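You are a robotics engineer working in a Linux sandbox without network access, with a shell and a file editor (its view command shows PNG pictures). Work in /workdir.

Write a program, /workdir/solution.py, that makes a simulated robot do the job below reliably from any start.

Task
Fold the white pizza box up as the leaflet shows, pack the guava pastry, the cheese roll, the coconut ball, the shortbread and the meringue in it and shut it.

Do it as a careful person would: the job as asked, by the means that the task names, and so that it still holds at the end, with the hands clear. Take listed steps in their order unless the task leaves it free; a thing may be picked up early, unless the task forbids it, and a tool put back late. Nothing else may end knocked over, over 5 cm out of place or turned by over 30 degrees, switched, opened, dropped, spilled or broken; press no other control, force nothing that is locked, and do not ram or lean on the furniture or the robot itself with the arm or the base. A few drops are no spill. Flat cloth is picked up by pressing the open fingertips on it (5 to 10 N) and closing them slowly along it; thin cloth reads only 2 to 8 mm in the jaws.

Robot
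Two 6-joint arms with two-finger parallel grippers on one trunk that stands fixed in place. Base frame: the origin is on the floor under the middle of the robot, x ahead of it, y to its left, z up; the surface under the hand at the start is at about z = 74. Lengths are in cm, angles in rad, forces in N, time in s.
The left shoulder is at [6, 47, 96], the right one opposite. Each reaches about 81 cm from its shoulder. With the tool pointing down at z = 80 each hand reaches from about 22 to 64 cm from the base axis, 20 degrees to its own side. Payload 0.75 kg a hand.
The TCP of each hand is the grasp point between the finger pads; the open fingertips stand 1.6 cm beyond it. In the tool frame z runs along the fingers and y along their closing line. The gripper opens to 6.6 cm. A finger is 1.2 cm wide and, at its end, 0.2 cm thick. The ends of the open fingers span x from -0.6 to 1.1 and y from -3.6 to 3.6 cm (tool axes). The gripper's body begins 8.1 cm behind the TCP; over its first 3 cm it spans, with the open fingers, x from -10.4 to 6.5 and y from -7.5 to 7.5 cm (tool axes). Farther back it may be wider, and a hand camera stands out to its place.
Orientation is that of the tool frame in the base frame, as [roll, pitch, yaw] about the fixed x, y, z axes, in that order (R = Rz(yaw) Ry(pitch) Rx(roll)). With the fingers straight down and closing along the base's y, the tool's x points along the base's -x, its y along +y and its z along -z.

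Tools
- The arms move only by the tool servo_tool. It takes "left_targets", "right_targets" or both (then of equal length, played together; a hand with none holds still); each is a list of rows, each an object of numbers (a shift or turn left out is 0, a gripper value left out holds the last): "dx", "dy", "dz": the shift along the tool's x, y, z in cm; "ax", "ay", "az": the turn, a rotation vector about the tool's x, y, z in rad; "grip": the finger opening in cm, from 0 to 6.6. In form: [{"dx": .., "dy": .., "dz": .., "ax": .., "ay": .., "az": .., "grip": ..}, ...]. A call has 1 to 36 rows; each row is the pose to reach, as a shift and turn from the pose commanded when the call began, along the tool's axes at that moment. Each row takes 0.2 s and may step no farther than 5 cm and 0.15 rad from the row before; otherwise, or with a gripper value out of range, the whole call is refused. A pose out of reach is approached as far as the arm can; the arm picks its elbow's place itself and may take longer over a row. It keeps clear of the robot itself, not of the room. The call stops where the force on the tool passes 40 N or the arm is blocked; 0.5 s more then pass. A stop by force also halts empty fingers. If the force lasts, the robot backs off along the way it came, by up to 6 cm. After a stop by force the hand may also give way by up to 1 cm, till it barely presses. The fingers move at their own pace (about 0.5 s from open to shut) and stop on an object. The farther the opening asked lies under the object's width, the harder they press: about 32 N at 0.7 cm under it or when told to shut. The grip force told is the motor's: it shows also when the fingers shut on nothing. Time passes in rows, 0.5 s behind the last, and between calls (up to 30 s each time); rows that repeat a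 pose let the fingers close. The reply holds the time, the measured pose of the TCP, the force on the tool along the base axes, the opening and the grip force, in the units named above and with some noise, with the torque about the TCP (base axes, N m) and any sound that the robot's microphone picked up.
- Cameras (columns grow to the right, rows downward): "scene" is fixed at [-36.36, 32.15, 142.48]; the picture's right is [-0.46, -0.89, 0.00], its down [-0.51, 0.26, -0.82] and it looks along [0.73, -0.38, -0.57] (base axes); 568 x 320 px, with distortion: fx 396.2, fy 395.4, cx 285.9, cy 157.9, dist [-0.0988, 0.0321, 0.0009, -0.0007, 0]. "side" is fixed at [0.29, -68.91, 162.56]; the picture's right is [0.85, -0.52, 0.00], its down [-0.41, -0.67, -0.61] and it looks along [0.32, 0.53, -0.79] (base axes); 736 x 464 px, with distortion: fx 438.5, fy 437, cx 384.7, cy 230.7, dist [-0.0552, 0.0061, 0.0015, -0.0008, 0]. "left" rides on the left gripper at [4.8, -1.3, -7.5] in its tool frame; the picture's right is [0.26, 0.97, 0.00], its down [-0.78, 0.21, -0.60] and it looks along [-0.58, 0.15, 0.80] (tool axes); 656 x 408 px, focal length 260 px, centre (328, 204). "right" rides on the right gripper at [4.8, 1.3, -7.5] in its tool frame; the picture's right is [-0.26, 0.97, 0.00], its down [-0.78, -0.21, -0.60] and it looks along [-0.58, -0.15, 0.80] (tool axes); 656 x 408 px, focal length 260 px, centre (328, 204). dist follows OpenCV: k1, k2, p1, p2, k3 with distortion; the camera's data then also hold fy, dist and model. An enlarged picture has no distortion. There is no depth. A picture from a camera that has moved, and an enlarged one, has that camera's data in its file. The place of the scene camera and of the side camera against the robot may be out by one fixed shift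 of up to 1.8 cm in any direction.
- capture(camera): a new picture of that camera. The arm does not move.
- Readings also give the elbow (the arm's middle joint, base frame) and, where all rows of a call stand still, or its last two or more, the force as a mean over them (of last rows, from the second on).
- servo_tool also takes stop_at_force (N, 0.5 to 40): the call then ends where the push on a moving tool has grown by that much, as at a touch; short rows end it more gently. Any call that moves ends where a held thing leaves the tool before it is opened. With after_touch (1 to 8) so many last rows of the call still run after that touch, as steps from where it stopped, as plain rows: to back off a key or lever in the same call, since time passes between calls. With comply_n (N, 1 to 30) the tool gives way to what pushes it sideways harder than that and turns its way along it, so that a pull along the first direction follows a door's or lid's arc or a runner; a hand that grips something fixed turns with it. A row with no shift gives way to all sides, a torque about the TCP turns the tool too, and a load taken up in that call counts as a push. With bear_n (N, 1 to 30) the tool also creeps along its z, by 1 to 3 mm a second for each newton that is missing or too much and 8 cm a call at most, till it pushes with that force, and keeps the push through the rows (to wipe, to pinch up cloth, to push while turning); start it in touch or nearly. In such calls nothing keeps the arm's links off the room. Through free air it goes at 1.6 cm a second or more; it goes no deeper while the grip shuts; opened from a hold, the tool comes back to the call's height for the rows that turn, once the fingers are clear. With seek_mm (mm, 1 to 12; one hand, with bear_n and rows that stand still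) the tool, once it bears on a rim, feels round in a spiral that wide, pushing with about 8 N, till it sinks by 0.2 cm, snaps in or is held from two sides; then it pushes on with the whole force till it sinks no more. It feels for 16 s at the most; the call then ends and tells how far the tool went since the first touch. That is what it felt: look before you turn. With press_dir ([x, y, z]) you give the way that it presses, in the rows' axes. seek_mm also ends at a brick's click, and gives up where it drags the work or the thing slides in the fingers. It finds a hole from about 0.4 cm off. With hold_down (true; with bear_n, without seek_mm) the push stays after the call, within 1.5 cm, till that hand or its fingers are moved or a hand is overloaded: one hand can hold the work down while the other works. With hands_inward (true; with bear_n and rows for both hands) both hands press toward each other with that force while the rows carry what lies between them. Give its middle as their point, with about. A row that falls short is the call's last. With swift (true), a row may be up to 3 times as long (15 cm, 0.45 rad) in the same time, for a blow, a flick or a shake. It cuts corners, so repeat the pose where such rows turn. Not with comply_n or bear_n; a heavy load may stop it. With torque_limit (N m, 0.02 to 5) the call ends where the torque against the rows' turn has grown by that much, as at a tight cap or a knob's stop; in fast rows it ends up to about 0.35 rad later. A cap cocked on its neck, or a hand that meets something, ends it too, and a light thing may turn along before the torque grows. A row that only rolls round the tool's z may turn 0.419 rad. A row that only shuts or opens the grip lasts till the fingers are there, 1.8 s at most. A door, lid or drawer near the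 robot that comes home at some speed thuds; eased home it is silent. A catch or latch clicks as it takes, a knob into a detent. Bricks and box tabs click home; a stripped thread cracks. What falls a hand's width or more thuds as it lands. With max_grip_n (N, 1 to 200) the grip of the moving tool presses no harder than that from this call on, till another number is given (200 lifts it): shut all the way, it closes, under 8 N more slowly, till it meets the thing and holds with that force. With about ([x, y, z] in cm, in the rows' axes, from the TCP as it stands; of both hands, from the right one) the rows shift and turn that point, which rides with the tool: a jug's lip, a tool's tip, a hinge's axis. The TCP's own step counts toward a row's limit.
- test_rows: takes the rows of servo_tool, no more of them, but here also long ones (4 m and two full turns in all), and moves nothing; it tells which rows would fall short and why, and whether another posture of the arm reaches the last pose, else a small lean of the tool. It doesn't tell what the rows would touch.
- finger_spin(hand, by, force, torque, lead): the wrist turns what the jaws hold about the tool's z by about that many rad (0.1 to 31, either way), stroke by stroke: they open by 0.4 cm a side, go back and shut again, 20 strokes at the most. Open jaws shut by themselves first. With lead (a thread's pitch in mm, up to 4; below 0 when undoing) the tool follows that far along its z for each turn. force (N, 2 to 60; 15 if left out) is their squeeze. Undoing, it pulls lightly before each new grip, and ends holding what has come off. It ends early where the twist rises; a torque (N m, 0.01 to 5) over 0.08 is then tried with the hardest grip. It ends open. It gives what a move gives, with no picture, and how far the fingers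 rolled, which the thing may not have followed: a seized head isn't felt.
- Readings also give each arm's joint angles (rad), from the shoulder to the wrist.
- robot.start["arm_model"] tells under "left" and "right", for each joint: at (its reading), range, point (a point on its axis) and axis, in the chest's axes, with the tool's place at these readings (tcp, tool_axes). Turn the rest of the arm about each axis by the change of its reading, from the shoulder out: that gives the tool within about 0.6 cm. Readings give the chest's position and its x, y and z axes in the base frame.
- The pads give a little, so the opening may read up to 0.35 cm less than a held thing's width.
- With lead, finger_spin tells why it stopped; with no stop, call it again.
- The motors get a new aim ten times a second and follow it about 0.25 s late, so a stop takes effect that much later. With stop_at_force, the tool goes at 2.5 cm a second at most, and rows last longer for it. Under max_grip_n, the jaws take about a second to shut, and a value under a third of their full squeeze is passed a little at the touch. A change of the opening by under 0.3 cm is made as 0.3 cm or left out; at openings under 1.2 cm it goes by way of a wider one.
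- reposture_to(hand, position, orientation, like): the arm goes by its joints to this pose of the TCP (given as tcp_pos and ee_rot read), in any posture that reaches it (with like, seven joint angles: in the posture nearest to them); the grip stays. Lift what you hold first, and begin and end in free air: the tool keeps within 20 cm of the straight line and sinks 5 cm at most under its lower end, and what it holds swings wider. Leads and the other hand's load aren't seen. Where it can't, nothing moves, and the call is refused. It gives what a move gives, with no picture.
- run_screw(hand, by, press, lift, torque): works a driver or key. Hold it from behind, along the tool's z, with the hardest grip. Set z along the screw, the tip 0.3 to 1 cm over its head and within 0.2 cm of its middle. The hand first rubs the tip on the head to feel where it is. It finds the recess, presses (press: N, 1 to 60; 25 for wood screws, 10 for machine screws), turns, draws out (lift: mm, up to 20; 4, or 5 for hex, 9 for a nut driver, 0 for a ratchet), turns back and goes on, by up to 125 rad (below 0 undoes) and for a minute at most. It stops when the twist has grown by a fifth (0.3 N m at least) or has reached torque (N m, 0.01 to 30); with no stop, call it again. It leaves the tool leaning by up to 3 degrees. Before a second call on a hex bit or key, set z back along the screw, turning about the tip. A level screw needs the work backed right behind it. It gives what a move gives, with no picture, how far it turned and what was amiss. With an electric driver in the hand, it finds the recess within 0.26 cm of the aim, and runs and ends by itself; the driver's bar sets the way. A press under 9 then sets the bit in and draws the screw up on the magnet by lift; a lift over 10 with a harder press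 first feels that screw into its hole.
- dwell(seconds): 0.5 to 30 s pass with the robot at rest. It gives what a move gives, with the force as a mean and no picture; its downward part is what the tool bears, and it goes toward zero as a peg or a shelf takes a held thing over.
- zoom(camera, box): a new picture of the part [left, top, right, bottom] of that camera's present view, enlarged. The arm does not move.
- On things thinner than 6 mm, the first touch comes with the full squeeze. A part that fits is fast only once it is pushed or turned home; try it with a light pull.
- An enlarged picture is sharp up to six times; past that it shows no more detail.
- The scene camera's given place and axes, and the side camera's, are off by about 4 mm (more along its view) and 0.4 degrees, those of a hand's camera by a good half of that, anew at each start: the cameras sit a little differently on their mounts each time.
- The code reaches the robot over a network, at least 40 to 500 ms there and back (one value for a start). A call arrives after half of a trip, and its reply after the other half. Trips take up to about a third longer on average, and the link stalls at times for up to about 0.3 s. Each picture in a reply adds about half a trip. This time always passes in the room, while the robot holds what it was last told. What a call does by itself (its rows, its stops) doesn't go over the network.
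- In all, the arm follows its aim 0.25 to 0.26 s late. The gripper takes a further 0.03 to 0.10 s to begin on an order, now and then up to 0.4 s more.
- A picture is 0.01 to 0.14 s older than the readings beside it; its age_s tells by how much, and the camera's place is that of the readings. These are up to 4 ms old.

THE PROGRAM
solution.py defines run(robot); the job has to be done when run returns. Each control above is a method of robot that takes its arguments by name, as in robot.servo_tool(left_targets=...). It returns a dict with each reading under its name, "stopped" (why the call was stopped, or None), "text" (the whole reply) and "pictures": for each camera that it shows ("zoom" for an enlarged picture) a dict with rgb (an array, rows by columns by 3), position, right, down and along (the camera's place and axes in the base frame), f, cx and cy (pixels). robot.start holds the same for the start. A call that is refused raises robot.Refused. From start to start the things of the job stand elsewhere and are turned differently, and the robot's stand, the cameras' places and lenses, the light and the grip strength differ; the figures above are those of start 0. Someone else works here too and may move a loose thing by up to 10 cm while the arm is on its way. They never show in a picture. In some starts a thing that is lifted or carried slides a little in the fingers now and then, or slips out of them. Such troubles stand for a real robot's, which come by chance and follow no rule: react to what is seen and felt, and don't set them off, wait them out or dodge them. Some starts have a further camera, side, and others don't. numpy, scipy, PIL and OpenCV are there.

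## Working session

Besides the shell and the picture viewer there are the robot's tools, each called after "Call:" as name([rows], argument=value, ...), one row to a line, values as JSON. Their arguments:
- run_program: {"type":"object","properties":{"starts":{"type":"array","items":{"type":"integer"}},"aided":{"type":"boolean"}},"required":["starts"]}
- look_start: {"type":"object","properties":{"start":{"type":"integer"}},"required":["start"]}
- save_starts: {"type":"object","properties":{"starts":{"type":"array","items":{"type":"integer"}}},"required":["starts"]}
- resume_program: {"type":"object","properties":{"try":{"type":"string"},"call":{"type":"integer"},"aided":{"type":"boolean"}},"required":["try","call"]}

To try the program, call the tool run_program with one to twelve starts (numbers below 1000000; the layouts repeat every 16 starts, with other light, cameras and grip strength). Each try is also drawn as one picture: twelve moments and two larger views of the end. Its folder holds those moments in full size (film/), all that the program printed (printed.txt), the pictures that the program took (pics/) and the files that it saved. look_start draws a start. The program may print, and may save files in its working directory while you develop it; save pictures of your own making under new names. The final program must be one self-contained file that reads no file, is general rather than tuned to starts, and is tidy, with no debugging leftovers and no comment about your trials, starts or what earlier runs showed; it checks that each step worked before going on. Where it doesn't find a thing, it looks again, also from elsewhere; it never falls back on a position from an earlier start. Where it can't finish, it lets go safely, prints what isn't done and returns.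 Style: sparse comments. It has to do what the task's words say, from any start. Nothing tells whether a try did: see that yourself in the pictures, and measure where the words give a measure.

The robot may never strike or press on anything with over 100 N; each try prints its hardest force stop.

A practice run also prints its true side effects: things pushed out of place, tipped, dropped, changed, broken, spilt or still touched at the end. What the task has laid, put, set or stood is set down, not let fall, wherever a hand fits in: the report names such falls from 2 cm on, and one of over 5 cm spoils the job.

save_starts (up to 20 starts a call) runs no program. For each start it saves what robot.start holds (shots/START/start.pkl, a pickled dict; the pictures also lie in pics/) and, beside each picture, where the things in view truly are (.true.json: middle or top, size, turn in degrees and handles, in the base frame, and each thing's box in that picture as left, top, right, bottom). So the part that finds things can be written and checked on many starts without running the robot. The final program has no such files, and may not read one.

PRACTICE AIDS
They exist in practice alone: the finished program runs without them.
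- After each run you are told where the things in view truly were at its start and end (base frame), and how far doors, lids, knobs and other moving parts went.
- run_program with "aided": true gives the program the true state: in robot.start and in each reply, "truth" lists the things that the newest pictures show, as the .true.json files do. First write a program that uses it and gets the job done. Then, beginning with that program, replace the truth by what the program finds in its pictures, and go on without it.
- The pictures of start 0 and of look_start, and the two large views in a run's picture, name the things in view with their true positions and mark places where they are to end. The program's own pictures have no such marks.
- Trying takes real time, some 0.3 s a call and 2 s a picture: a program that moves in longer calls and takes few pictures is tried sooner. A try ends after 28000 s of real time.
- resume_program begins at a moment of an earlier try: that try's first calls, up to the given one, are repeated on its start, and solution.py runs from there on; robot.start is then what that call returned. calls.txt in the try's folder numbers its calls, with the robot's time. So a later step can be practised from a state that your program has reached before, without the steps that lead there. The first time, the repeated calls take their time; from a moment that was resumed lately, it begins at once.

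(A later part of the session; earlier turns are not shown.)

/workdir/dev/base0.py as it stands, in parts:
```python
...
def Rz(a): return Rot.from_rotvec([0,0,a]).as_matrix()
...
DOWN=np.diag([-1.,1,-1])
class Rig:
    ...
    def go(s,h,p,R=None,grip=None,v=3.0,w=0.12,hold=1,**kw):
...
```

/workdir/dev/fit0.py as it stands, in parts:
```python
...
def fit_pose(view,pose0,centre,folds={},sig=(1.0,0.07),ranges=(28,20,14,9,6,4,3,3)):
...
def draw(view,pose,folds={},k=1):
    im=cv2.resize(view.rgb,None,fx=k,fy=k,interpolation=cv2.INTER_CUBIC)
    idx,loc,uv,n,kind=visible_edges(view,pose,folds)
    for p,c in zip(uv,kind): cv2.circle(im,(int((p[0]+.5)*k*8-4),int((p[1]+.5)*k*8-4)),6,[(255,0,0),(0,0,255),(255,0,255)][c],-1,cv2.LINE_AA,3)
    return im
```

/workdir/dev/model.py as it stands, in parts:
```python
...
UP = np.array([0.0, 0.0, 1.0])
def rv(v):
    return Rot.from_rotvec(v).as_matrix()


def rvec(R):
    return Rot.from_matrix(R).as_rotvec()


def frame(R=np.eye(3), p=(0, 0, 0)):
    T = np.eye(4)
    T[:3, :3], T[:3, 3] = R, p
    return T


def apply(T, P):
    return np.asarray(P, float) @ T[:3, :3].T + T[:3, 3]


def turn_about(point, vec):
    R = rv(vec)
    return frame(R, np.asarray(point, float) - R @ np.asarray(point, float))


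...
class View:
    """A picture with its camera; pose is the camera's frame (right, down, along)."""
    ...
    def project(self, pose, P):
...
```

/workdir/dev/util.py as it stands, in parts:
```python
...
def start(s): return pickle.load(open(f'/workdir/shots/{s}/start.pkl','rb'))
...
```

Call:
run_program(starts=[11,4], aided=true)

```text
start 11: the program ran to its end; ended at 44 s after 32 calls; force stops 0; side effects: none; picture: runs/005_start11/film.png
truly, at the start (base frame, cm): white pizza box middle [42.0, -26.5, 74.1], turned 168.0 degrees; guava pastry middle [40.4, 18.2, 75.4], turned -109.0 degrees; white pizza box inside top [42.0, -26.6, 74.3], turned 168.0 degrees; cheese roll middle [37.8, 10.2, 75.5], turned -109.0 degrees; coconut ball middle [48.4, 14.8, 75.8], turned -114.0 degrees; shortbread middle [47.8, 5.9, 75.3], turned -114.0 degrees; meringue middle [56.3, 11.3, 75.9], turned -112.0 degrees; white pizza box right front ear middle [31.2, -11.8, 74.1], turned to -0.0 degrees (shut 90.0, open 0.0); white pizza box right side middle [28.7, -23.8, 74.1], turned to 0.0 degrees (shut 90.0, open 0.0); white pizza box front wall middle [44.5, -14.6, 74.1], turned to -0.0 degrees (shut 90.0, open 0.0); white pizza box wall top middle [45.0, -12.0, 74.1], turned to -0.0 degrees (shut 90.0, open 0.0); white pizza box inner wall middle [45.5, -9.3, 74.1], turned to 0.0 degrees (shut 90.0, open 0.0); baking sheet middle [46.7, 10.9, 74.4], turned -113.0 degrees; white pizza box right back ear middle [26.3, -35.5, 74.1], turned to 0.0 degrees (shut 90.0, open 0.0); white pizza box back wall middle [39.6, -38.3, 74.1], turned to -0.0 degrees (shut 90.0, open 0.0); white pizza box left front ear middle [57.8, -17.2, 74.1], turned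 to -0.0 degrees (shut 90.0, open 0.0)
truly, at the end (base frame, cm): white pizza box middle [42.1, -26.5, 74.1], turned 168.0 degrees; guava pastry middle [40.4, 18.2, 75.4], turned -109.0 degrees; white pizza box inside top [42.0, -26.6, 74.3], turned 168.0 degrees; cheese roll middle [37.8, 10.2, 75.5], turned -109.0 degrees; coconut ball middle [48.4, 14.8, 75.8], turned -114.0 degrees; shortbread middle [47.8, 5.9, 75.3], turned -114.0 degrees; meringue middle [56.3, 11.3, 75.9], turned -112.0 degrees; white pizza box back wall middle [39.6, -38.3, 74.1], turned to 0.0 degrees (shut 90.0, open 0.0); white pizza box front wall middle [44.5, -14.6, 74.2], turned to 0.0 degrees (shut 90.0, open 0.0); white pizza box left side middle [55.4, -29.2, 74.2], turned to 0.0 degrees (shut 90.0, open 0.0); white pizza box right side middle [28.8, -23.7, 74.1], turned to 0.0 degrees (shut 90.0, open 0.0); white pizza box wall top middle [45.0, -11.9, 74.2], turned to -0.0 degrees (shut 90.0, open 0.0); white pizza box left back ear middle [52.9, -41.0, 74.2], turned to 0.0 degrees (shut 90.0, open 0.0); white pizza box inner wall middle [45.6, -9.3, 74.2], turned to -0.0 degrees (shut 90.0, open 0.0); white pizza box right back ear middle [26.4, -35.5, 74.2], turned to 0.0 degrees (shut 90.0, open 0.0); white pizza box left front ear middle [57.8, -17.2, 74.2], turned to 0.0 degrees (shut 90.0, open 0.0)
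truly, parts that move: white pizza box right front ear turns from 90 (shut) to 0 (open) degrees: -0 at the start, -0 to -0 on the way, -0 at the end; white pizza box right side turns from 90 (shut) to 0 (open) degrees: 0 at the start, 0 to 0 on the way, 0 at the end; white pizza box front wall turns from 90 (shut) to 0 (open) degrees: -0 at the start, -0 to -0 on the way, 0 at the end; white pizza box wall top turns from 90 (shut) to 0 (open) degrees: -0 at the start, -0 to -0 on the way, -0 at the end; white pizza box inner wall turns from 90 (shut) to 0 (open) degrees: 0 at the start, 0 to 0 on the way, -0 at the end; white pizza box right back ear turns from 90 (shut) to 0 (open) degrees: 0 at the start, 0 to 0 on the way, 0 at the end; white pizza box back wall turns from 90 (shut) to 0 (open) degrees: -0 at the start, -0 to -0 on the way, 0 at the end; white pizza box left front ear turns from 90 (shut) to 0 (open) degrees: -0 at the start, -0 to -0 on the way, 0 at the end
right cmd [ 42.  -26.5  94. ] err [-0.09  0.28  0.4 ] [ 0.7 -0.2 -0.1] F [0.0, 0.9, 2.5] None
right cmd [ 46.89 -27.54  82.  ] err [-0.35  0.25  0.08] [ 0.4  0.5 -0. ] F [-7.2, -2.2, 1.3] None
right cmd [ 34.17 -24.84  82.  ] err [ 0.16  0.08 -0.17] [0.2 0.5 0.1] F [4.4, 3.2, -2.6] None
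right cmd [ 42.  -26.5  94. ] err [-0.39  0.11 -0.35] [ 0.1  0.7 -0.4] F [-4.8, -2.0, -1.5] None
right cmd [ 54.72 -29.2   86.  ] err [-0.38  0.21 -0.15] [ 0.3  0.6 -0.2] F [-10.2, -3.7, 0.3] None
right cmd [ 54.72 -29.2   78.  ] err [0.15 0.34 0.31] [ 0.6 -0.1 -0.3] F [-0.5, 0.4, 3.4] None
right cmd [ 54.72 -29.2   78.  ] err [-0.15  0.08 -0.8 ] [ 0.1  1.1 -0.1] F [7.0, 3.0, -2.9] None
right cmd [ 44.08 -16.72  82.  ] err [-0.27 -0.2  -0.51] [-0.1  0.8 -0.3] F [-4.2, -1.9, -1.3] None
right cmd [ 44.08 -16.72  82.  ] err [-0.17  0.34 -0.61] [-0.1  0.9  0.1] F [6.6, 4.3, -3.4] None
right cmd [ 30.26 -24.01  78.  ] err [ 0.28  0.09 -0.12] [ 0.3  0.  -0.1] F [5.4, 2.8, -4.2] None
right cmd [ 30.26 -24.01  78.  ] err [-0.27  0.27  0.26] [ 0.3 -0.1  0.1] F [-5.5, -3.2, 2.3] None
right cmd [ 37.43 -48.02  82.  ] err [-0.05  0.59 -0.51] [1.2 0.5 0. ] F [7.3, 0.5, -2.7] None
right cmd [ 42.  -26.5  94. ] err [-0.23 -0.19 -0.03] [0.5 0.3 0.2] F [-5.1, -4.3, -0.5] None
right cmd [ 42.  -26.5  86. ] err [0.31 0.18 0.47] [ 0.9 -0.3  0.2] F [1.2, 0.6, 2.9] None
right cmd [ 54.72 -29.2   78.  ] err [-0.33  0.35 -0.08] [ 0.7  0.6 -0.1] F [-9.9, -2.9, 1.4] None
right cmd [ 42.  -26.5  94. ] err [ 0.12  0.02 -0.51] [ 0.2  0.8 -0.5] F [6.2, 3.7, -1.0] None

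start 4: the program ran to its end; ended at 50 s after 32 calls; force stops 0; side effects: none; picture: runs/005_start4/film.png
truly, at the start (base frame, cm): white pizza box middle [43.6, -21.5, 74.1], turned 156.0 degrees; guava pastry middle [42.4, 24.2, 75.4], turned -165.0 degrees; white pizza box inside top [43.5, -21.7, 74.3], turned 156.0 degrees; cheese roll middle [34.3, 21.8, 75.5], turned -165.0 degrees; coconut ball middle [44.0, 15.6, 75.8], turned -170.0 degrees; shortbread middle [36.3, 11.1, 75.3], turned -171.0 degrees; meringue middle [45.5, 7.0, 75.9], turned -168.0 degrees; white pizza box right side middle [31.2, -16.0, 74.1], turned to 0.0 degrees (shut 90.0, open 0.0); white pizza box front wall middle [48.5, -10.4, 74.1], turned to -0.0 degrees (shut 90.0, open 0.0); white pizza box right front ear middle [36.1, -4.8, 74.1], turned to -0.0 degrees (shut 90.0, open 0.0); white pizza box wall top middle [49.6, -7.9, 74.1], turned to -0.0 degrees (shut 90.0, open 0.0); baking sheet middle [39.9, 14.8, 74.4], turned -170.0 degrees; white pizza box inner wall middle [50.7, -5.5, 74.1], turned to 0.0 degrees (shut 90.0, open 0.0); white pizza box back wall middle [38.7, -32.6, 74.1], turned to -0.0 degrees (shut 90.0, open 0.0); white pizza box right back ear middle [26.4, -27.0, 74.1], turned to 0.0 degrees (shut 90.0, open 0.0); white pizza box left side middle [56.0, -27.0, 74.1], turned to 0.0 degrees (shut 90.0, open 0.0)
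truly, at the end (base frame, cm): white pizza box middle [43.6, -21.5, 74.1], turned 156.0 degrees; guava pastry middle [42.4, 24.2, 75.4], turned -165.0 degrees; white pizza box inside top [43.5, -21.7, 74.3], turned 156.0 degrees; cheese roll middle [34.3, 21.8, 75.5], turned -165.0 degrees; coconut ball middle [44.0, 15.6, 75.8], turned -170.0 degrees; shortbread middle [36.3, 11.1, 75.3], turned -171.0 degrees; meringue middle [45.5, 7.0, 75.9], turned -168.0 degrees; white pizza box back wall middle [38.7, -32.6, 74.1], turned to -0.0 degrees (shut 90.0, open 0.0); white pizza box front wall middle [48.4, -10.4, 74.1], turned to 0.0 degrees (shut 90.0, open 0.0); white pizza box left side middle [56.0, -27.0, 74.1], turned to 0.0 degrees (shut 90.0, open 0.0); white pizza box right side middle [31.2, -16.0, 74.1], turned to 0.0 degrees (shut 90.0, open 0.0); white pizza box wall top middle [49.5, -7.9, 74.1], turned to -0.0 degrees (shut 90.0, open 0.0); white pizza box left back ear middle [51.1, -38.0, 74.1], turned to 0.0 degrees (shut 90.0, open 0.0); baking sheet middle [39.9, 14.8, 74.4], turned -170.0 degrees; white pizza box left front ear middle [60.9, -15.8, 74.1], turned to 0.0 degrees (shut 90.0, open 0.0); white pizza box inner wall middle [50.6, -5.5, 74.2], turned to -0.0 degrees (shut 90.0, open 0.0)
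truly, parts that move: white pizza box right side turns from 90 (shut) to 0 (open) degrees: 0 at the start, 0 to 0 on the way, 0 at the end; white pizza box front wall turns from 90 (shut) to 0 (open) degrees: -0 at the start, -0 to -0 on the way, 0 at the end; white pizza box right front ear turns from 90 (shut) to 0 (open) degrees: -0 at the start, -0 to -0 on the way, -0 at the end; white pizza box wall top turns from 90 (shut) to 0 (open) degrees: -0 at the start, -0 to -0 on the way, -0 at the end; white pizza box inner wall turns from 90 (shut) to 0 (open) degrees: 0 at the start, 0 to 0 on the way, -0 at the end; white pizza box back wall turns from 90 (shut) to 0 (open) degrees: -0 at the start, -0 to -0 on the way, -0 at the end; white pizza box right back ear turns from 90 (shut) to 0 (open) degrees: 0 at the start, 0 to 0 on the way, 0 at the end; white pizza box left side turns from 90 (shut) to 0 (open) degrees: 0 at the start, 0 to 0 on the way, 0 at the end
right cmd [ 43.6 -21.5  94. ] err [ 0.    0.16 -0.49] [-0.1  0.5  0.1] F [5.4, 3.9, -0.9] None
right cmd [ 48.17 -23.53  82.  ] err [-0.3   0.19  0.25] [ 0.2  0.1 -0.1] F [-5.9, -2.6, 0.6] None
right cmd [ 36.29 -18.25  82.  ] err [ 0.01  0.01 -0.36] [-0.2  0.4 -0.1] F [6.8, 4.9, -2.7] None
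right cmd [ 43.6 -21.5  94. ] err [-0.29  0.01 -0.68] [-0.2  0.9  0.1] F [-2.7, -1.2, -3.8] None
right cmd [ 55.48 -26.79  86.  ] err [-0.23  0.13  0.15] [ 0.4  0.4 -0.2] F [-10.9, -4.6, 0.2] None
right cmd [ 55.48 -26.79  78.  ] err [0.27 0.3  0.56] [ 0.6 -0.4 -0.3] F [1.1, 0.6, 2.8] None
right cmd [ 55.48 -26.79  78.  ] err [-0.18  0.05 -0.9 ] [-0.1  1.1 -0.3] F [9.1, 4.2, -4.5] None
right cmd [ 47.67 -12.36  82.  ] err [-0.09 -0.04  0.26] [-0.1  0.   0.1] F [-9.5, -8.3, 0.9] None
right cmd [ 47.67 -12.36  82.  ] err [-0.19  0.24 -0.7 ] [-0.3  0.6  0.2] F [7.6, 5.7, -3.4] None
right cmd [ 32.64 -16.62  78.  ] err [ 0.2   0.04 -0.3 ] [-0.2  0.2 -0.1] F [4.1, 4.4, -3.5] None
right cmd [ 32.64 -16.62  78.  ] err [-0.15  0.08  0.33] [-0.  -0.3  0.1] F [-5.9, -3.7, 1.5] None
right cmd [ 34.65 -41.6   82.  ] err [ 0.07  0.47 -0.09] [ 0.8  0.4 -0.1] F [5.8, 1.3, -3.5] None
right cmd [ 43.6 -21.5  94. ] err [-0.26 -0.27  0.18] [ 0.4 -0.   0. ] F [-6.8, -5.5, -2.0] None
right cmd [ 43.6 -21.5  86. ] err [0.27 0.16 0.69] [ 0.9 -0.6  0.1] F [0.8, 1.0, 2.8] None
right cmd [ 55.48 -26.79  78.  ] err [-0.29  0.2   0.19] [ 0.5  0.1 -0.2] F [-9.8, -4.2, 1.6] None
right cmd [ 43.6 -21.5  94. ] err [ 0.15 -0.05 -0.51] [ 0.   0.6 -0.6] F [6.9, 4.9, -0.7] None
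```

```bash
cd /workdir; cat > dev/an1.py <<'E'
import sys; sys.path.insert(0,'dev')
from fit0 import *
import pickle,time
from PIL import Image
np.set_printoptions(precision=2,suppress=True,linewidth=200)
ims=[]
for run in sys.argv[1:]:
    log,b,am=pickle.load(open(run+'/log.pkl','rb'))
    B=frame(rv([0,0,np.radians(b['yaw']-180)]),[*b['centre'][:2],74.0]); Bi=np.linalg.inv(B)
    out=[]
    for r,pic,cmd in log:
        v=View(pic); t0=time.time()
        tcp=apply(Bi,r['right_tcp_pos'])
        P,x,sd,ng,n,med=fit_pose(v,Bi@v.pose,tcp)
        Rt=Rot.from_euler('xyz',r['right_ee_rot']).as_matrix()
        print('dp',B[:3,:3]@x[:3],'dr',np.degrees(B[:3,:3]@x[3:]),'tool',np.degrees(Rt.T@B[:3,:3]@x[3:]),'sd',sd[:3],np.degrees(sd[3:]),ng,n,round(med,2),round(time.time()-t0,2))
        ims.append(cv2.resize(draw(v,P),(492,306),interpolation=cv2.INTER_AREA))
        out.append((r,B@P,v.pose,sd,ng,n))
    pickle.dump((out,am),open(run+'/fit.pkl','wb'))
Image.fromarray(np.vstack([np.hstack(ims[i*4:i*4+4]) for i in range(4)])).save('v.png')
E
python3 dev/an1.py runs/005_start11 runs/005_start4
```

```text
dp [ 0.27 -0.37  0.09] dr [0.53 2.75 0.87] tool [ 0.06  2.81 -0.83] sd [0.18 0.14 0.07] [0.17 0.36 0.19] 129 131 0.07 0.14
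dp [ 0.12 -0.43  0.07] dr [0.78 2.09 0.73] tool [-0.32  2.21 -0.72] sd [0.37 0.29 0.2 ] [0.87 1.27 0.85] 68 68 0.08 0.14
dp [ 0.42 -0.46  0.1 ] dr [0.04 2.77 0.21] tool [ 0.53  2.72 -0.2 ] sd [0.03 0.03 0.02] [0.05 0.07 0.08] 164 166 0.22 0.15
dp [-0.03 -0.01  0.07] dr [0.7  2.53 0.84] tool [-2.62 -0.13 -0.85] sd [0.21 0.1  0.03] [0.2  0.41 0.19] 158 165 0.1 0.12
dp [-0.06 -0.07  0.15] dr [1.09 2.52 0.96] tool [-2.7  -0.52 -0.96] sd [0.09 0.1  0.24] [0.52 0.26 0.23] 117 121 0.13 0.11
dp [-0.05 -0.11  0.11] dr [1.07 2.42 0.72] tool [-2.6  -0.53 -0.7 ] sd [0.05 0.13 0.14] [0.36 0.33 0.2 ] 98 101 0.11 0.1
dp [ 0.01 -0.67 -0.2 ] dr [-0.68  2.06 -0.52] tool [-1.88  1.21  0.07] sd [0.08 0.15 0.12] [0.3  0.34 0.28] 98 101 0.15 0.09
dp [ 0.1  -0.26  0.17] dr [0.37 2.63 0.59] tool [-2.65  0.21 -0.6 ] sd [0.07 0.03 0.02] [0.18 0.18 0.13] 84 88 0.1 0.11
dp [0.32 0.14 0.39] dr [1.23 1.46 0.98] tool [-1.96 -0.89 -0.08] sd [0.08 0.05 0.03] [0.27 0.19 0.23] 76 79 0.13 0.14
dp [ 0.11 -0.2   0.14] dr [-0.32  2.26 -0.1 ] tool [-2.14  0.79  0.11] sd [0.03 0.07 0.08] [0.18 0.13 0.13] 144 151 0.15 0.12
dp [0.12 0.25 0.54] dr [1.59 2.42 0.22] tool [-2.7  -0.89 -0.6 ] sd [0.07 0.11 0.12] [0.29 0.32 0.22] 107 114 0.14 0.09
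dp [-0.17  0.34  0.01] dr [1.65 1.95 0.13] tool [-2.25 -1.21 -0.11] sd [0.05 0.08 0.02] [0.04 0.12 0.06] 197 198 0.11 0.18
dp [ 0.2  -0.34  0.07] dr [0.58 2.81 0.82] tool [ 0.01  2.87 -0.8 ] sd [0.16 0.13 0.06] [0.17 0.35 0.17] 125 130 0.07 0.16
dp [-0.05 -0.81  0.07] dr [0.75 2.86 0.63] tool [ 2.96  0.15 -0.58] sd [0.09 0.1  0.02] [0.09 0.19 0.1 ] 156 157 0.08 0.13
dp [-0.07 -0.79  0.07] dr [1.18 2.81 0.64] tool [ 3.01  0.56 -0.61] sd [0.02 0.07 0.06] [0.12 0.09 0.07] 141 142 0.12 0.12
dp [ 0.7  -0.52 -0.6 ] dr [-0.97 -0.21  5.59] tool [ 0.98 -0.41 -5.58] sd [0.32 0.16 0.11] [0.22 0.79 0.19] 61 73 0.38 0.12
dp [ 0.46 -0.82  0.28] dr [-4.44  1.85 -1.95] tool [ 4.79 -0.09  1.98] sd [0.12 0.09 0.05] [0.12 0.26 0.13] 147 148 0.09 0.13
dp [ 0.26 -0.61  0.29] dr [-4.15  2.19 -1.37] tool [4.68 0.3  1.39] sd [0.11 0.15 0.17] [0.32 0.76 0.28] 73 74 0.1 0.11
dp [ 0.56 -0.88  0.34] dr [-4.21  1.52 -0.93] tool [ 4.46 -0.32  0.95] sd [0.03 0.03 0.02] [0.07 0.07 0.09] 158 159 0.14 0.15
dp [ 0.48 -0.65  0.25] dr [-4.46  1.64 -1.8 ] tool [0.29 4.72 1.86] sd [0.15 0.1  0.03] [0.2  0.31 0.17] 160 172 0.09 0.12
dp [ 0.22 -0.4   0.26] dr [-4.05  2.51 -1.79] tool [-0.62  4.71  1.83] sd [0.09 0.1  0.23] [0.55 0.24 0.21] 122 131 0.12 0.11
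dp [ 0.07 -0.35  0.34] dr [-4.3   1.93 -1.45] tool [0.02 4.72 1.44] sd [0.06 0.12 0.14] [0.38 0.45 0.18] 106 109 0.15 0.1
dp [ 0.44 -0.57  0.44] dr [-3.42  1.04 -2.02] tool [0.44 4.05 0.55] sd [0.09 0.16 0.17] [0.58 0.68 0.36] 90 92 0.12 0.09
dp [ 0.55 -0.72  0.3 ] dr [-4.54  1.17 -1.8 ] tool [0.76 4.62 1.8 ] sd [0.07 0.03 0.02] [0.16 0.19 0.12] 103 113 0.12 0.25
dp [-0.16 -0.04 -0.32] dr [-2.55  3.4   0.69] tool [-2.15  3.71  0.4 ] sd [0.07 0.03 0.03] [0.21 0.14 0.16] 85 92 0.12 0.21
dp [ 0.67 -0.82  0.33] dr [-4.23  1.   -0.71] tool [0.81 4.27 0.72] sd [0.04 0.08 0.09] [0.2  0.15 0.14] 119 130 0.2 0.11
dp [ 0.39 -0.66  0.37] dr [-3.98  3.01  0.57] tool [-1.14  4.7   1.35] sd [0.09 0.14 0.15] [0.34 0.45 0.26] 102 106 0.17 0.09
dp [ 0.07 -0.08  0.25] dr [-2.6   3.42 -0.45] tool [-2.06  3.76  0.52] sd [0.05 0.07 0.02] [0.05 0.12 0.06] 183 186 0.12 0.15
dp [ 0.44 -0.82  0.3 ] dr [-4.34  1.93 -1.87] tool [ 4.75 -0.02  1.88] sd [0.11 0.09 0.05] [0.12 0.25 0.12] 162 163 0.08 0.14
dp [ 0.26 -0.83  0.27] dr [-4.02  1.98 -1.4 ] tool [ 0.15 -4.48  1.38] sd [0.11 0.11 0.02] [0.1  0.25 0.11] 126 126 0.09 0.13
dp [ 0.03 -0.49  0.29] dr [-3.75  2.75 -1.46] tool [ 0.96 -4.54  1.48] sd [0.02 0.07 0.05] [0.08 0.09 0.07] 195 196 0.1 0.13
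dp [ 0.88 -0.72 -0.11] dr [-5.23  1.71 -0.99] tool [ 5.45 -0.62  1.05] sd [0.15 0.1  0.06] [0.15 0.32 0.14] 99 107 0.16 0.12
```

View /workdir/v.png

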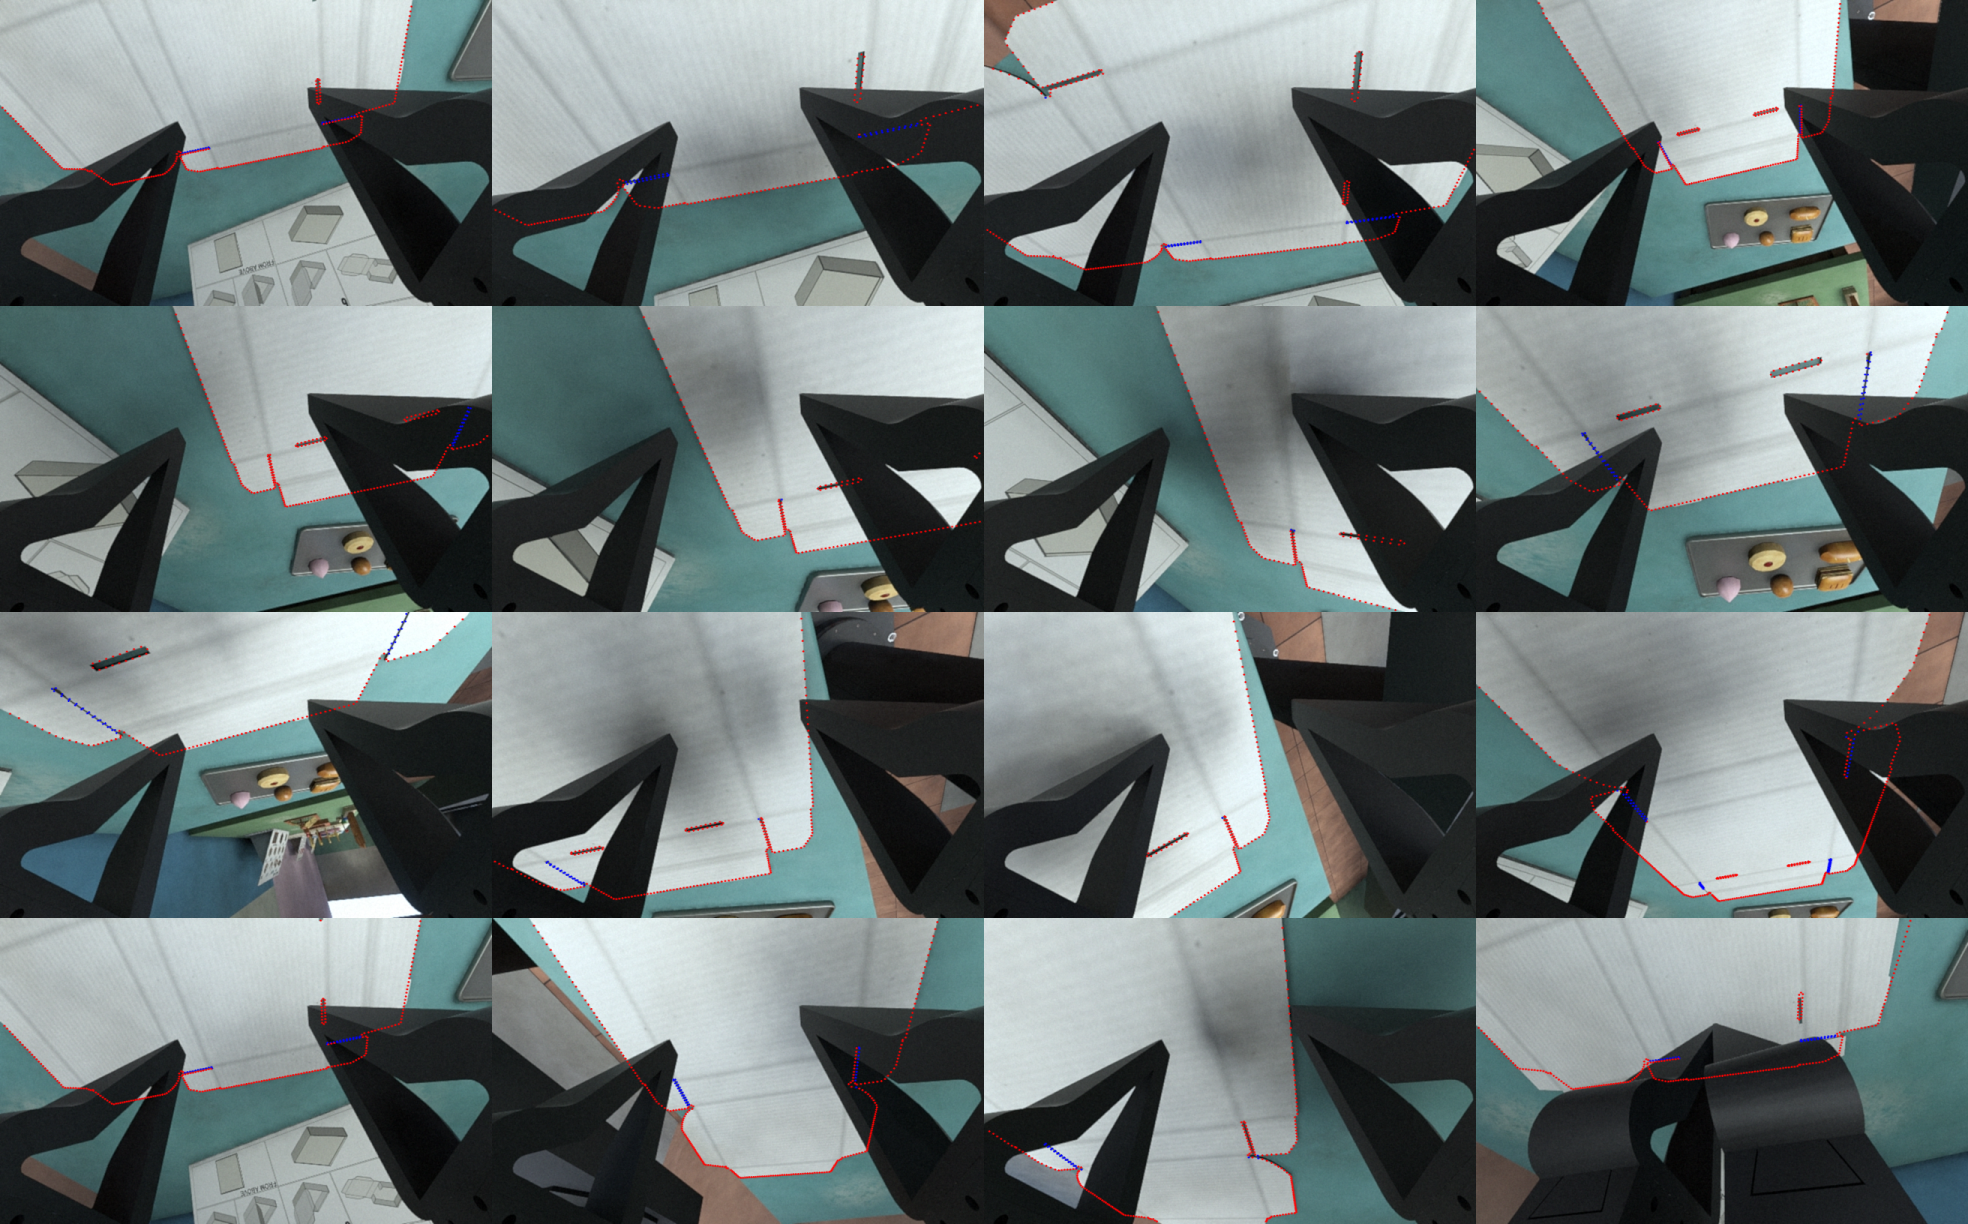

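```bash
cd /workdir; cat > dev/an2.py <<'E'
import sys; sys.path.insert(0,'dev')
from model import *
import pickle
from scipy.optimize import least_squares
np.set_printoptions(precision=2,suppress=True,linewidth=200)
def fk(am,q):
    T=np.eye(4); ax=[];pt=[]
    for i in range(7):
        a=np.array(am['axis'][i]); p=np.array(am['point'][i])+[0,0,96]
        if i==2: continue
        a=a/np.linalg.norm(a)
        ax.append(T[:3,:3]@a); pt.append(apply(T,p))
        T=T@turn_about(p,a*(q[i]-am['at'][i]))
    R=Rot.from_matrix(np.array(am['tool_axes']).T).as_matrix()
    return T@frame(R,np.array(am['tcp'])+[0,0,96]),np.array(ax),np.array(pt)
for run in sys.argv[1:]:
    out,am=pickle.load(open(run+'/fit.pkl','rb')); am=am['right']
    A=[];b=[];W=[]
    for k,(r,P,Pn,sd,ng,n) in enumerate(out):
        Tm=frame(Rot.from_euler('xyz',r['right_ee_rot']).as_matrix(),r['right_tcp_pos'])
        T,ax,pt=fk(am,r['right_joint angles'])
        if k<3 or k==8: print('fk-read',T[:3,3]-Tm[:3,3],np.degrees(rvec(T[:3,:3]@Tm[:3,:3].T)),'mount',(np.linalg.inv(Tm)@Pn)[:3,3])
        if k==15: continue
        D=P@np.linalg.inv(Pn); p=Tm[:3,3]; R=Tm[:3,:3]
        e=np.r_[apply(D,p)-p,rvec(D[:3,:3])]
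        J=np.vstack([np.cross(ax,p-pt).T,ax.T])
        M=np.zeros((6,6)); M[:3,:3]=R; M[3:,3:]=R
        Bs=np.zeros((6,4)); Bs[:3,:3]=np.eye(3); Bs[:3,3]=np.cross(UP,p-[42,-25,0]); Bs[5,3]=1
        com=p-R[:,2]*10
        G=J*np.einsum('ij,ij->i',ax,np.cross(com-pt,-UP))/30
        A.append(np.hstack([J,M,Bs,G])); b.append(e); W.append(1/np.hypot(sd,[.03,.03,.03,.001,.001,.001]))
    A=np.array(A);b=np.array(b);W=np.array(W)
    for name,pr in (('offs',np.r_[[.05]*6,[.2]*3,[.005]*3,[.6]*3,.008,[1e-6]*6]),('offs+grav',np.r_[[.05]*6,[.2]*3,[.005]*3,[.6]*3,.008,[.03]*6])):
        Aw=(A*W[:,:,None]).reshape(-1,A.shape[2]); bw=(b*W).ravel()
        x=np.linalg.solve(Aw.T@Aw+np.diag(1/pr**2),Aw.T@bw)
        e=b-A@x; e[:,3:]=np.degrees(e[:,3:])
        print(name,'dq',np.degrees(x[:6]),'mount',x[6:9],np.degrees(x[9:12]),'base',x[12:15],np.degrees(x[15]),'g',np.degrees(x[16:]),'chi',np.sqrt(np.mean((bw-Aw@x)**2)),'rms',e.std(0))
    print(e)
E
python3 dev/an2.py runs/005_start11 runs/005_start4
```

```text
fk-read [0.05 0.   0.03] [-0.02 -0.13 -0.  ] mount [ 4.82  1.25 -7.44]
fk-read [-0.04  0.02 -0.05] [-0.12  0.03  0.13] mount [ 4.8   1.27 -7.45]
fk-read [0.04 0.   0.04] [-0.04 -0.08  0.05] mount [ 4.79  1.26 -7.48]
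fk-read [0.04 0.02 0.07] [ 0.01 -0.15 -0.  ] mount [ 4.8   1.29 -7.48]
offs dq [-1.1  -0.23 -0.05  2.28  2.38 -2.74] mount [-0.35  0.08 -0.01] [ 0.12 -0.01 -0.03] base [ 0.52  0.06 -0.12] 0.06792739484599056 g [ 0.  0.  0. -0. -0. -0.] chi 0.5873319528375871 rms [0.07 0.03 0.04 0.12 0.18 0.12]
offs+grav dq [-1.09 -0.12 -0.21  2.28  2.35 -2.74] mount [-0.35  0.08  0.01] [ 0.12 -0.   -0.03] base [ 0.52  0.05 -0.08] 0.0706445223739974 g [ 0.   -0.06  0.21 -0.01 -0.23 -0.  ] chi 0.5801431241516495 rms [0.07 0.03 0.04 0.12 0.18 0.12]
[[ 0.07  0.    0.02 -0.17 -0.17 -0.19]
 [-0.19 -0.   -0.03  0.06 -0.63  0.24]
 [ 0.04  0.01  0.03  0.12  0.09  0.04]
 [ 0.13  0.01 -0.01 -0.11 -0.27 -0.15]
 [ 0.06 -0.01  0.01 -0.22 -0.08 -0.05]
 [ 0.01 -0.   -0.03 -0.07 -0.1   0.05]
 [-0.11  0.06 -0.    0.18 -0.18  0.18]
 [ 0.04 -0.03  0.04  0.09 -0.14 -0.02]
 [ 0.    0.04 -0.02 -0.02  0.14  0.07]
 [-0.01 -0.    0.09  0.12 -0.05 -0.  ]
 [-0.01 -0.07  0.04 -0.05 -0.   -0.05]
 [-0.01 -0.02 -0.06  0.04  0.07  0.07]
 [-0.    0.01 -0.01 -0.16 -0.11 -0.2 ]
 [ 0.02 -0.03  0.01  0.06 -0.01  0.04]
 [-0.03  0.02 -0.08 -0.03  0.08 -0.02]]
fk-read [ 0.04 -0.02 -0.  ] [-0.07 -0.03 -0.01] mount [ 4.8   1.26 -7.47]
fk-read [0.02 0.02 0.02] [ 0.04 -0.02  0.01] mount [ 4.77  1.24 -7.46]
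fk-read [ 0.06 -0.03  0.  ] [ 0.02 -0.06 -0.07] mount [ 4.74  1.26 -7.46]
fk-read [ 0.01 -0.02 -0.01] [-0.04  0.03  0.06] mount [ 4.81  1.26 -7.48]
offs dq [ 0.38 -0.04  0.15 -2.76  3.74  3.1 ] mount [-0.08 -0.06 -0.38] [0.1  0.1  0.03] base [ 1.2   0.52 -0.05] 0.0874936908978994 g [0. 0. 0. 0. 0. 0.] chi 0.5687530150598301 rms [0.05 0.05 0.03 0.15 0.21 0.06]
offs+grav dq [ 0.38  0.05 -0.06 -2.76  3.7   3.11] mount [-0.07 -0.05 -0.33] [0.1  0.1  0.03] base [1.22 0.53 0.01] 0.08876623832165823 g [ 0.   -0.07  0.33  0.55 -0.08  0.  ] chi 0.5573614134999664 rms [0.05 0.05 0.03 0.14 0.22 0.06]
[[ 0.02  0.03  0.01  0.02 -0.   -0.04]
 [-0.02  0.06 -0.   -0.13 -0.15 -0.1 ]
 [ 0.   -0.02  0.04  0.06  0.08  0.01]
 [ 0.01  0.08 -0.02  0.1  -0.03  0.08]
 [ 0.    0.06 -0.02  0.02 -0.04  0.09]
 [-0.12  0.05  0.05 -0.42 -0.68  0.01]
 [-0.09 -0.12  0.06  0.09  0.11  0.12]
 [ 0.    0.01 -0.    0.07 -0.08 -0.06]
 [ 0.05 -0.01 -0.04 -0.09 -0.06 -0.06]
 [ 0.01 -0.07  0.01  0.04 -0.03 -0.03]
 [ 0.08  0.01 -0.    0.22  0.48 -0.06]
 [ 0.05  0.02 -0.04 -0.05 -0.01  0.05]
 [ 0.    0.03  0.06  0.08  0.02  0.04]
 [ 0.   -0.07  0.03  0.    0.04 -0.01]
 [-0.   -0.   -0.   -0.14  0.04 -0.05]]
```

```bash
cd /workdir
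cat > dev/an3.py <<'E'
import sys; sys.path.insert(0,'dev')
from model import *
import pickle
np.set_printoptions(precision=2,suppress=True,linewidth=200)
exec(open('dev/an2.py').read().split('for run in')[0])
def ik(am,T,q):
    q=np.array(q,float)
    for i in range(20):
        Tc,ax,pt=fk(am,q); e=np.r_[T[:3,3]-Tc[:3,3],rvec(T[:3,:3]@Tc[:3,:3].T)]
        J=np.vstack([np.cross(ax,Tc[:3,3]-pt).T,ax.T]); q[[0,1,3,4,5,6]]+=np.linalg.solve(J,e)
    return q
for run in sys.argv[1:]:
    log,b,am=pickle.load(open(run+'/log.pkl','rb')); am=am['right']; qp=np.array(am['at']); I=[0,1,3,4,5,6]
    for r,pic,cmd in log:
        qm=ik(am,frame(Rot.from_euler('xyz',r['right_ee_rot']).as_matrix(),r['right_tcp_pos']),r['right_joint angles'])
        qc=ik(am,frame(cmd[1],cmd[0]),qm)
        Tc,ax,pt=fk(am,qm); J=np.vstack([np.cross(ax,Tc[:3,3]-pt).T/100,ax.T])
        tau=J.T@np.r_[r['right_wrist_force'],r['right_ft_torque']]
        print('move',(qc-qp)[I],'err deg',np.degrees(qm-qc)[I],'tau',tau); qp=qc
E
python3 dev/an3.py runs/005_start11 runs/005_start4
cat > solution.py <<'E'
import sys; sys.path.insert(0,'/workdir/dev')
from base0 import *
from util import project
def run(robot):
    g=Rig(robot)
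    sc=robot.start['pictures']['side']
    p=np.array([40,5,100.]); d=p-sc['position']; yaw=np.arctan2(d[1],d[0])
    g.go('left',[30,45,105])
    k=0
    for a,gr in((0,6.6),(np.pi/2,6.6),(np.pi,6.6),(0,0)):
        g.go('right',p,Rz(yaw+np.pi*0+a)@DOWN,grip=gr,hold=3)
        u=project(sc,p+[0,0,6])
        r=robot.zoom(camera='side',box=[int(u[0]-130),max(0,int(u[1]-90)),int(u[0]+130),int(u[1]+90)])
        pickle.dump((r['pictures']['zoom'],g.last),open(f'z{k}.pkl','wb')); k+=1
    robot.capture(camera='right')
    for gr in (1,2,3,4,5,6.6):
        g.go('right',p,grip=gr,hold=4); print(g.last['right_opening']); robot.capture(camera='right')
E
```

```text
move [-0.37  0.03  0.17  0.   -0.22 -0.16] err deg [ 0.14 -0.43 -0.18  0.57  0.13  0.08] tau [ 0.26 -0.98 -0.78  0.12 -0.03  0.06]
move [-0.07  0.29 -0.03  0.   -0.26 -0.07] err deg [ 0.19 -0.24  0.26  0.77  0.29 -0.22] tau [0.47 0.54 2.51 0.19 1.58 0.06]
move [ 0.22 -0.24  0.42  0.   -0.18  0.22] err deg [-0.31  0.6  -0.54  0.63  0.21 -0.85] tau [ 0.01  0.23 -1.61 -0.09 -1.03 -0.08]
move [-0.15 -0.05 -0.4  -0.    0.45 -1.72] err deg [ 0.19  0.07  0.61  0.47 -0.11  0.42] tau [0.19 0.68 1.91 0.18 0.97 0.09]
move [-0.17  0.43 -0.44 -0.    0.   -0.17] err deg [ 0.18 -0.17  0.61  0.5  -0.02  0.24] tau [-0.04  0.92  3.12  0.01  2.14  0.09]
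move [ 0.    0.12  0.06 -0.   -0.18  0.  ] err deg [ 0.1  -0.01 -0.66  0.57  0.39  0.1 ] tau [ 0.26 -1.69 -0.76  0.07  0.08  0.03]
move [ 0.09 -0.15  0.36 -0.45 -0.49  0.44] err deg [-0.05  1.13 -0.63  1.25  0.26 -0.93] tau [ 0.19  0.19 -1.99 -0.14 -1.13 -0.01]
move [ 0.23 -0.02 -0.19  0.45  0.49 -0.12] err deg [-0.16  0.35  0.47  0.48 -0.1  -0.13] tau [0.52 1.19 1.82 0.15 0.81 0.02]
move [-0.15 -0.14  0.36  0.68 -0.46 -0.67] err deg [ 0.36  1.13 -0.69  0.06  0.37  0.45] tau [-0.37  0.56 -1.94  0.22 -1.18  0.01]
move [ 0.23 -0.15  0.35 -0.68  0.03  0.76] err deg [-0.36  0.43 -0.43  0.41 -0.18 -0.59] tau [-0.54  0.26 -1.94 -0.19 -1.26 -0.02]
move [-0.17  0.15 -0.2   0.34  0.37 -0.4 ] err deg [ 0.48 -0.56  0.34  0.36 -0.04  0.13] tau [ 0.43  0.29  2.25 -0.12  1.23  0.08]
move [-0.62 -0.3   0.26 -0.34 -0.27 -0.39] err deg [ 0.34  1.   -0.1   1.75 -0.31 -1.  ] tau [ 0.1  -0.15 -2.52  0.18 -1.4   0.09]
move [ 0.55  0.06 -0.57  0.    0.51  2.12] err deg [-0.34 -0.47  0.75  0.58 -0.22 -0.75] tau [-0.39  0.43  2.19 -0.28  1.4  -0.11]
move [ 0.    0.11  0.12  0.   -0.24  1.57] err deg [-0.32 -0.29 -0.58  0.8   0.16 -0.95] tau [ 0.05 -1.26 -1.14 -0.08 -0.19 -0.08]
move [-0.17  0.44 -0.5   0.    0.05 -0.17] err deg [ 0.14 -0.03  0.24  1.03  0.15 -0.29] tau [0.35 1.03 3.1  0.08 1.95 0.04]
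move [ 0.17 -0.56  0.37 -0.    0.18 -1.4 ] err deg [-0.32  0.88 -0.26  0.58 -0.04  0.01] tau [-0.04  0.19 -1.93  0.13 -1.49  0.1 ]
move [-0.18 -0.03  0.14  0.   -0.12  0.24] err deg [ 0.08  0.71 -0.15  0.21 -0.13 -0.11] tau [ 0.1   0.16 -1.69  0.03 -1.41 -0.02]
move [-0.09  0.25  0.01  0.   -0.26 -0.09] err deg [ 0.29 -0.51  0.39  0.22  0.15  0.28] tau [0.28 0.71 2.2  0.06 1.4  0.03]
move [ 0.25 -0.18  0.32  0.   -0.15  0.25] err deg [-0.06  0.67 -0.31  0.15  0.1  -0.06] tau [-0.43  0.03 -2.49 -0.13 -1.57 -0.04]
move [-0.16 -0.07 -0.34 -0.    0.41 -1.73] err deg [ 0.07  0.46  0.63  0.35 -0.27 -0.12] tau [0.16 1.71 1.82 0.05 0.48 0.08]
move [-0.21  0.37 -0.35 -0.   -0.01 -0.21] err deg [ 0.03 -0.32  0.3   0.53  0.19  0.07] tau [-0.03  0.98  3.19 -0.07  2.28 -0.02]
move [ 0.    0.12  0.06 -0.   -0.18  0.  ] err deg [ 0.03 -0.2  -0.78  0.45  0.42  0.14] tau [ 0.05 -1.67 -1.12 -0.01 -0.2   0.02]
move [ 0.12 -0.13  0.31 -0.48 -0.38  0.45] err deg [ 0.01  1.25 -0.68  0.76  0.36 -0.29] tau [ 0.22  0.58 -2.33 -0.22 -1.65 -0.01]
move [ 0.19  0.09 -0.39  0.48  0.49 -0.14] err deg [ 0.06 -0.34  0.12 -0.08  0.31 -0.01] tau [-0.1   1.14  3.43 -0.16  2.41 -0.06]
move [-0.09 -0.22  0.52  0.5  -0.67 -0.47] err deg [ 0.32  1.03 -0.52 -0.1   0.16  0.26] tau [-0.26  0.55 -2.2   0.16 -1.32 -0.  ]
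move [ 0.25 -0.1   0.26 -0.5   0.22  0.63] err deg [-0.18  0.76 -0.65  0.    0.19 -0.05] tau [-0.02  0.24 -1.85 -0.05 -1.28 -0.05]
move [-0.17  0.1  -0.13  0.42  0.26 -0.43] err deg [ 0.31 -0.66  0.34 -0.2  -0.05  0.37] tau [ 0.75  0.54  2.35 -0.1   1.31  0.04]
move [-0.49 -0.47  0.57 -0.42 -0.33 -0.23] err deg [ 0.27  0.5  -0.49  1.37  0.25 -0.7 ] tau [-0.08  0.27 -1.8   0.14 -1.11  0.11]
move [ 0.41  0.24 -0.85  0.    0.61  1.98] err deg [-0.23 -0.96  1.14  0.31 -0.44 -0.33] tau [-0.31  0.98  2.93 -0.12  1.66 -0.03]
move [-0.    0.1   0.13 -0.   -0.23  1.57] err deg [-0.2  -0.68 -0.32  0.46 -0.03 -0.53] tau [ 0.23 -1.31 -1.09  0.06 -0.17 -0.06]
move [-0.21  0.38 -0.41  0.    0.03 -0.21] err deg [ 0.14 -0.65  0.88  0.52 -0.34  0.13] tau [-0.11  0.96  3.04 -0.07  2.04  0.04]
move [ 0.21 -0.48  0.29  0.    0.2  -1.36] err deg [-0.32  0.76 -0.19  0.39 -0.1   0.18] tau [ 0.03  0.   -2.28  0.05 -1.79  0.06]
```

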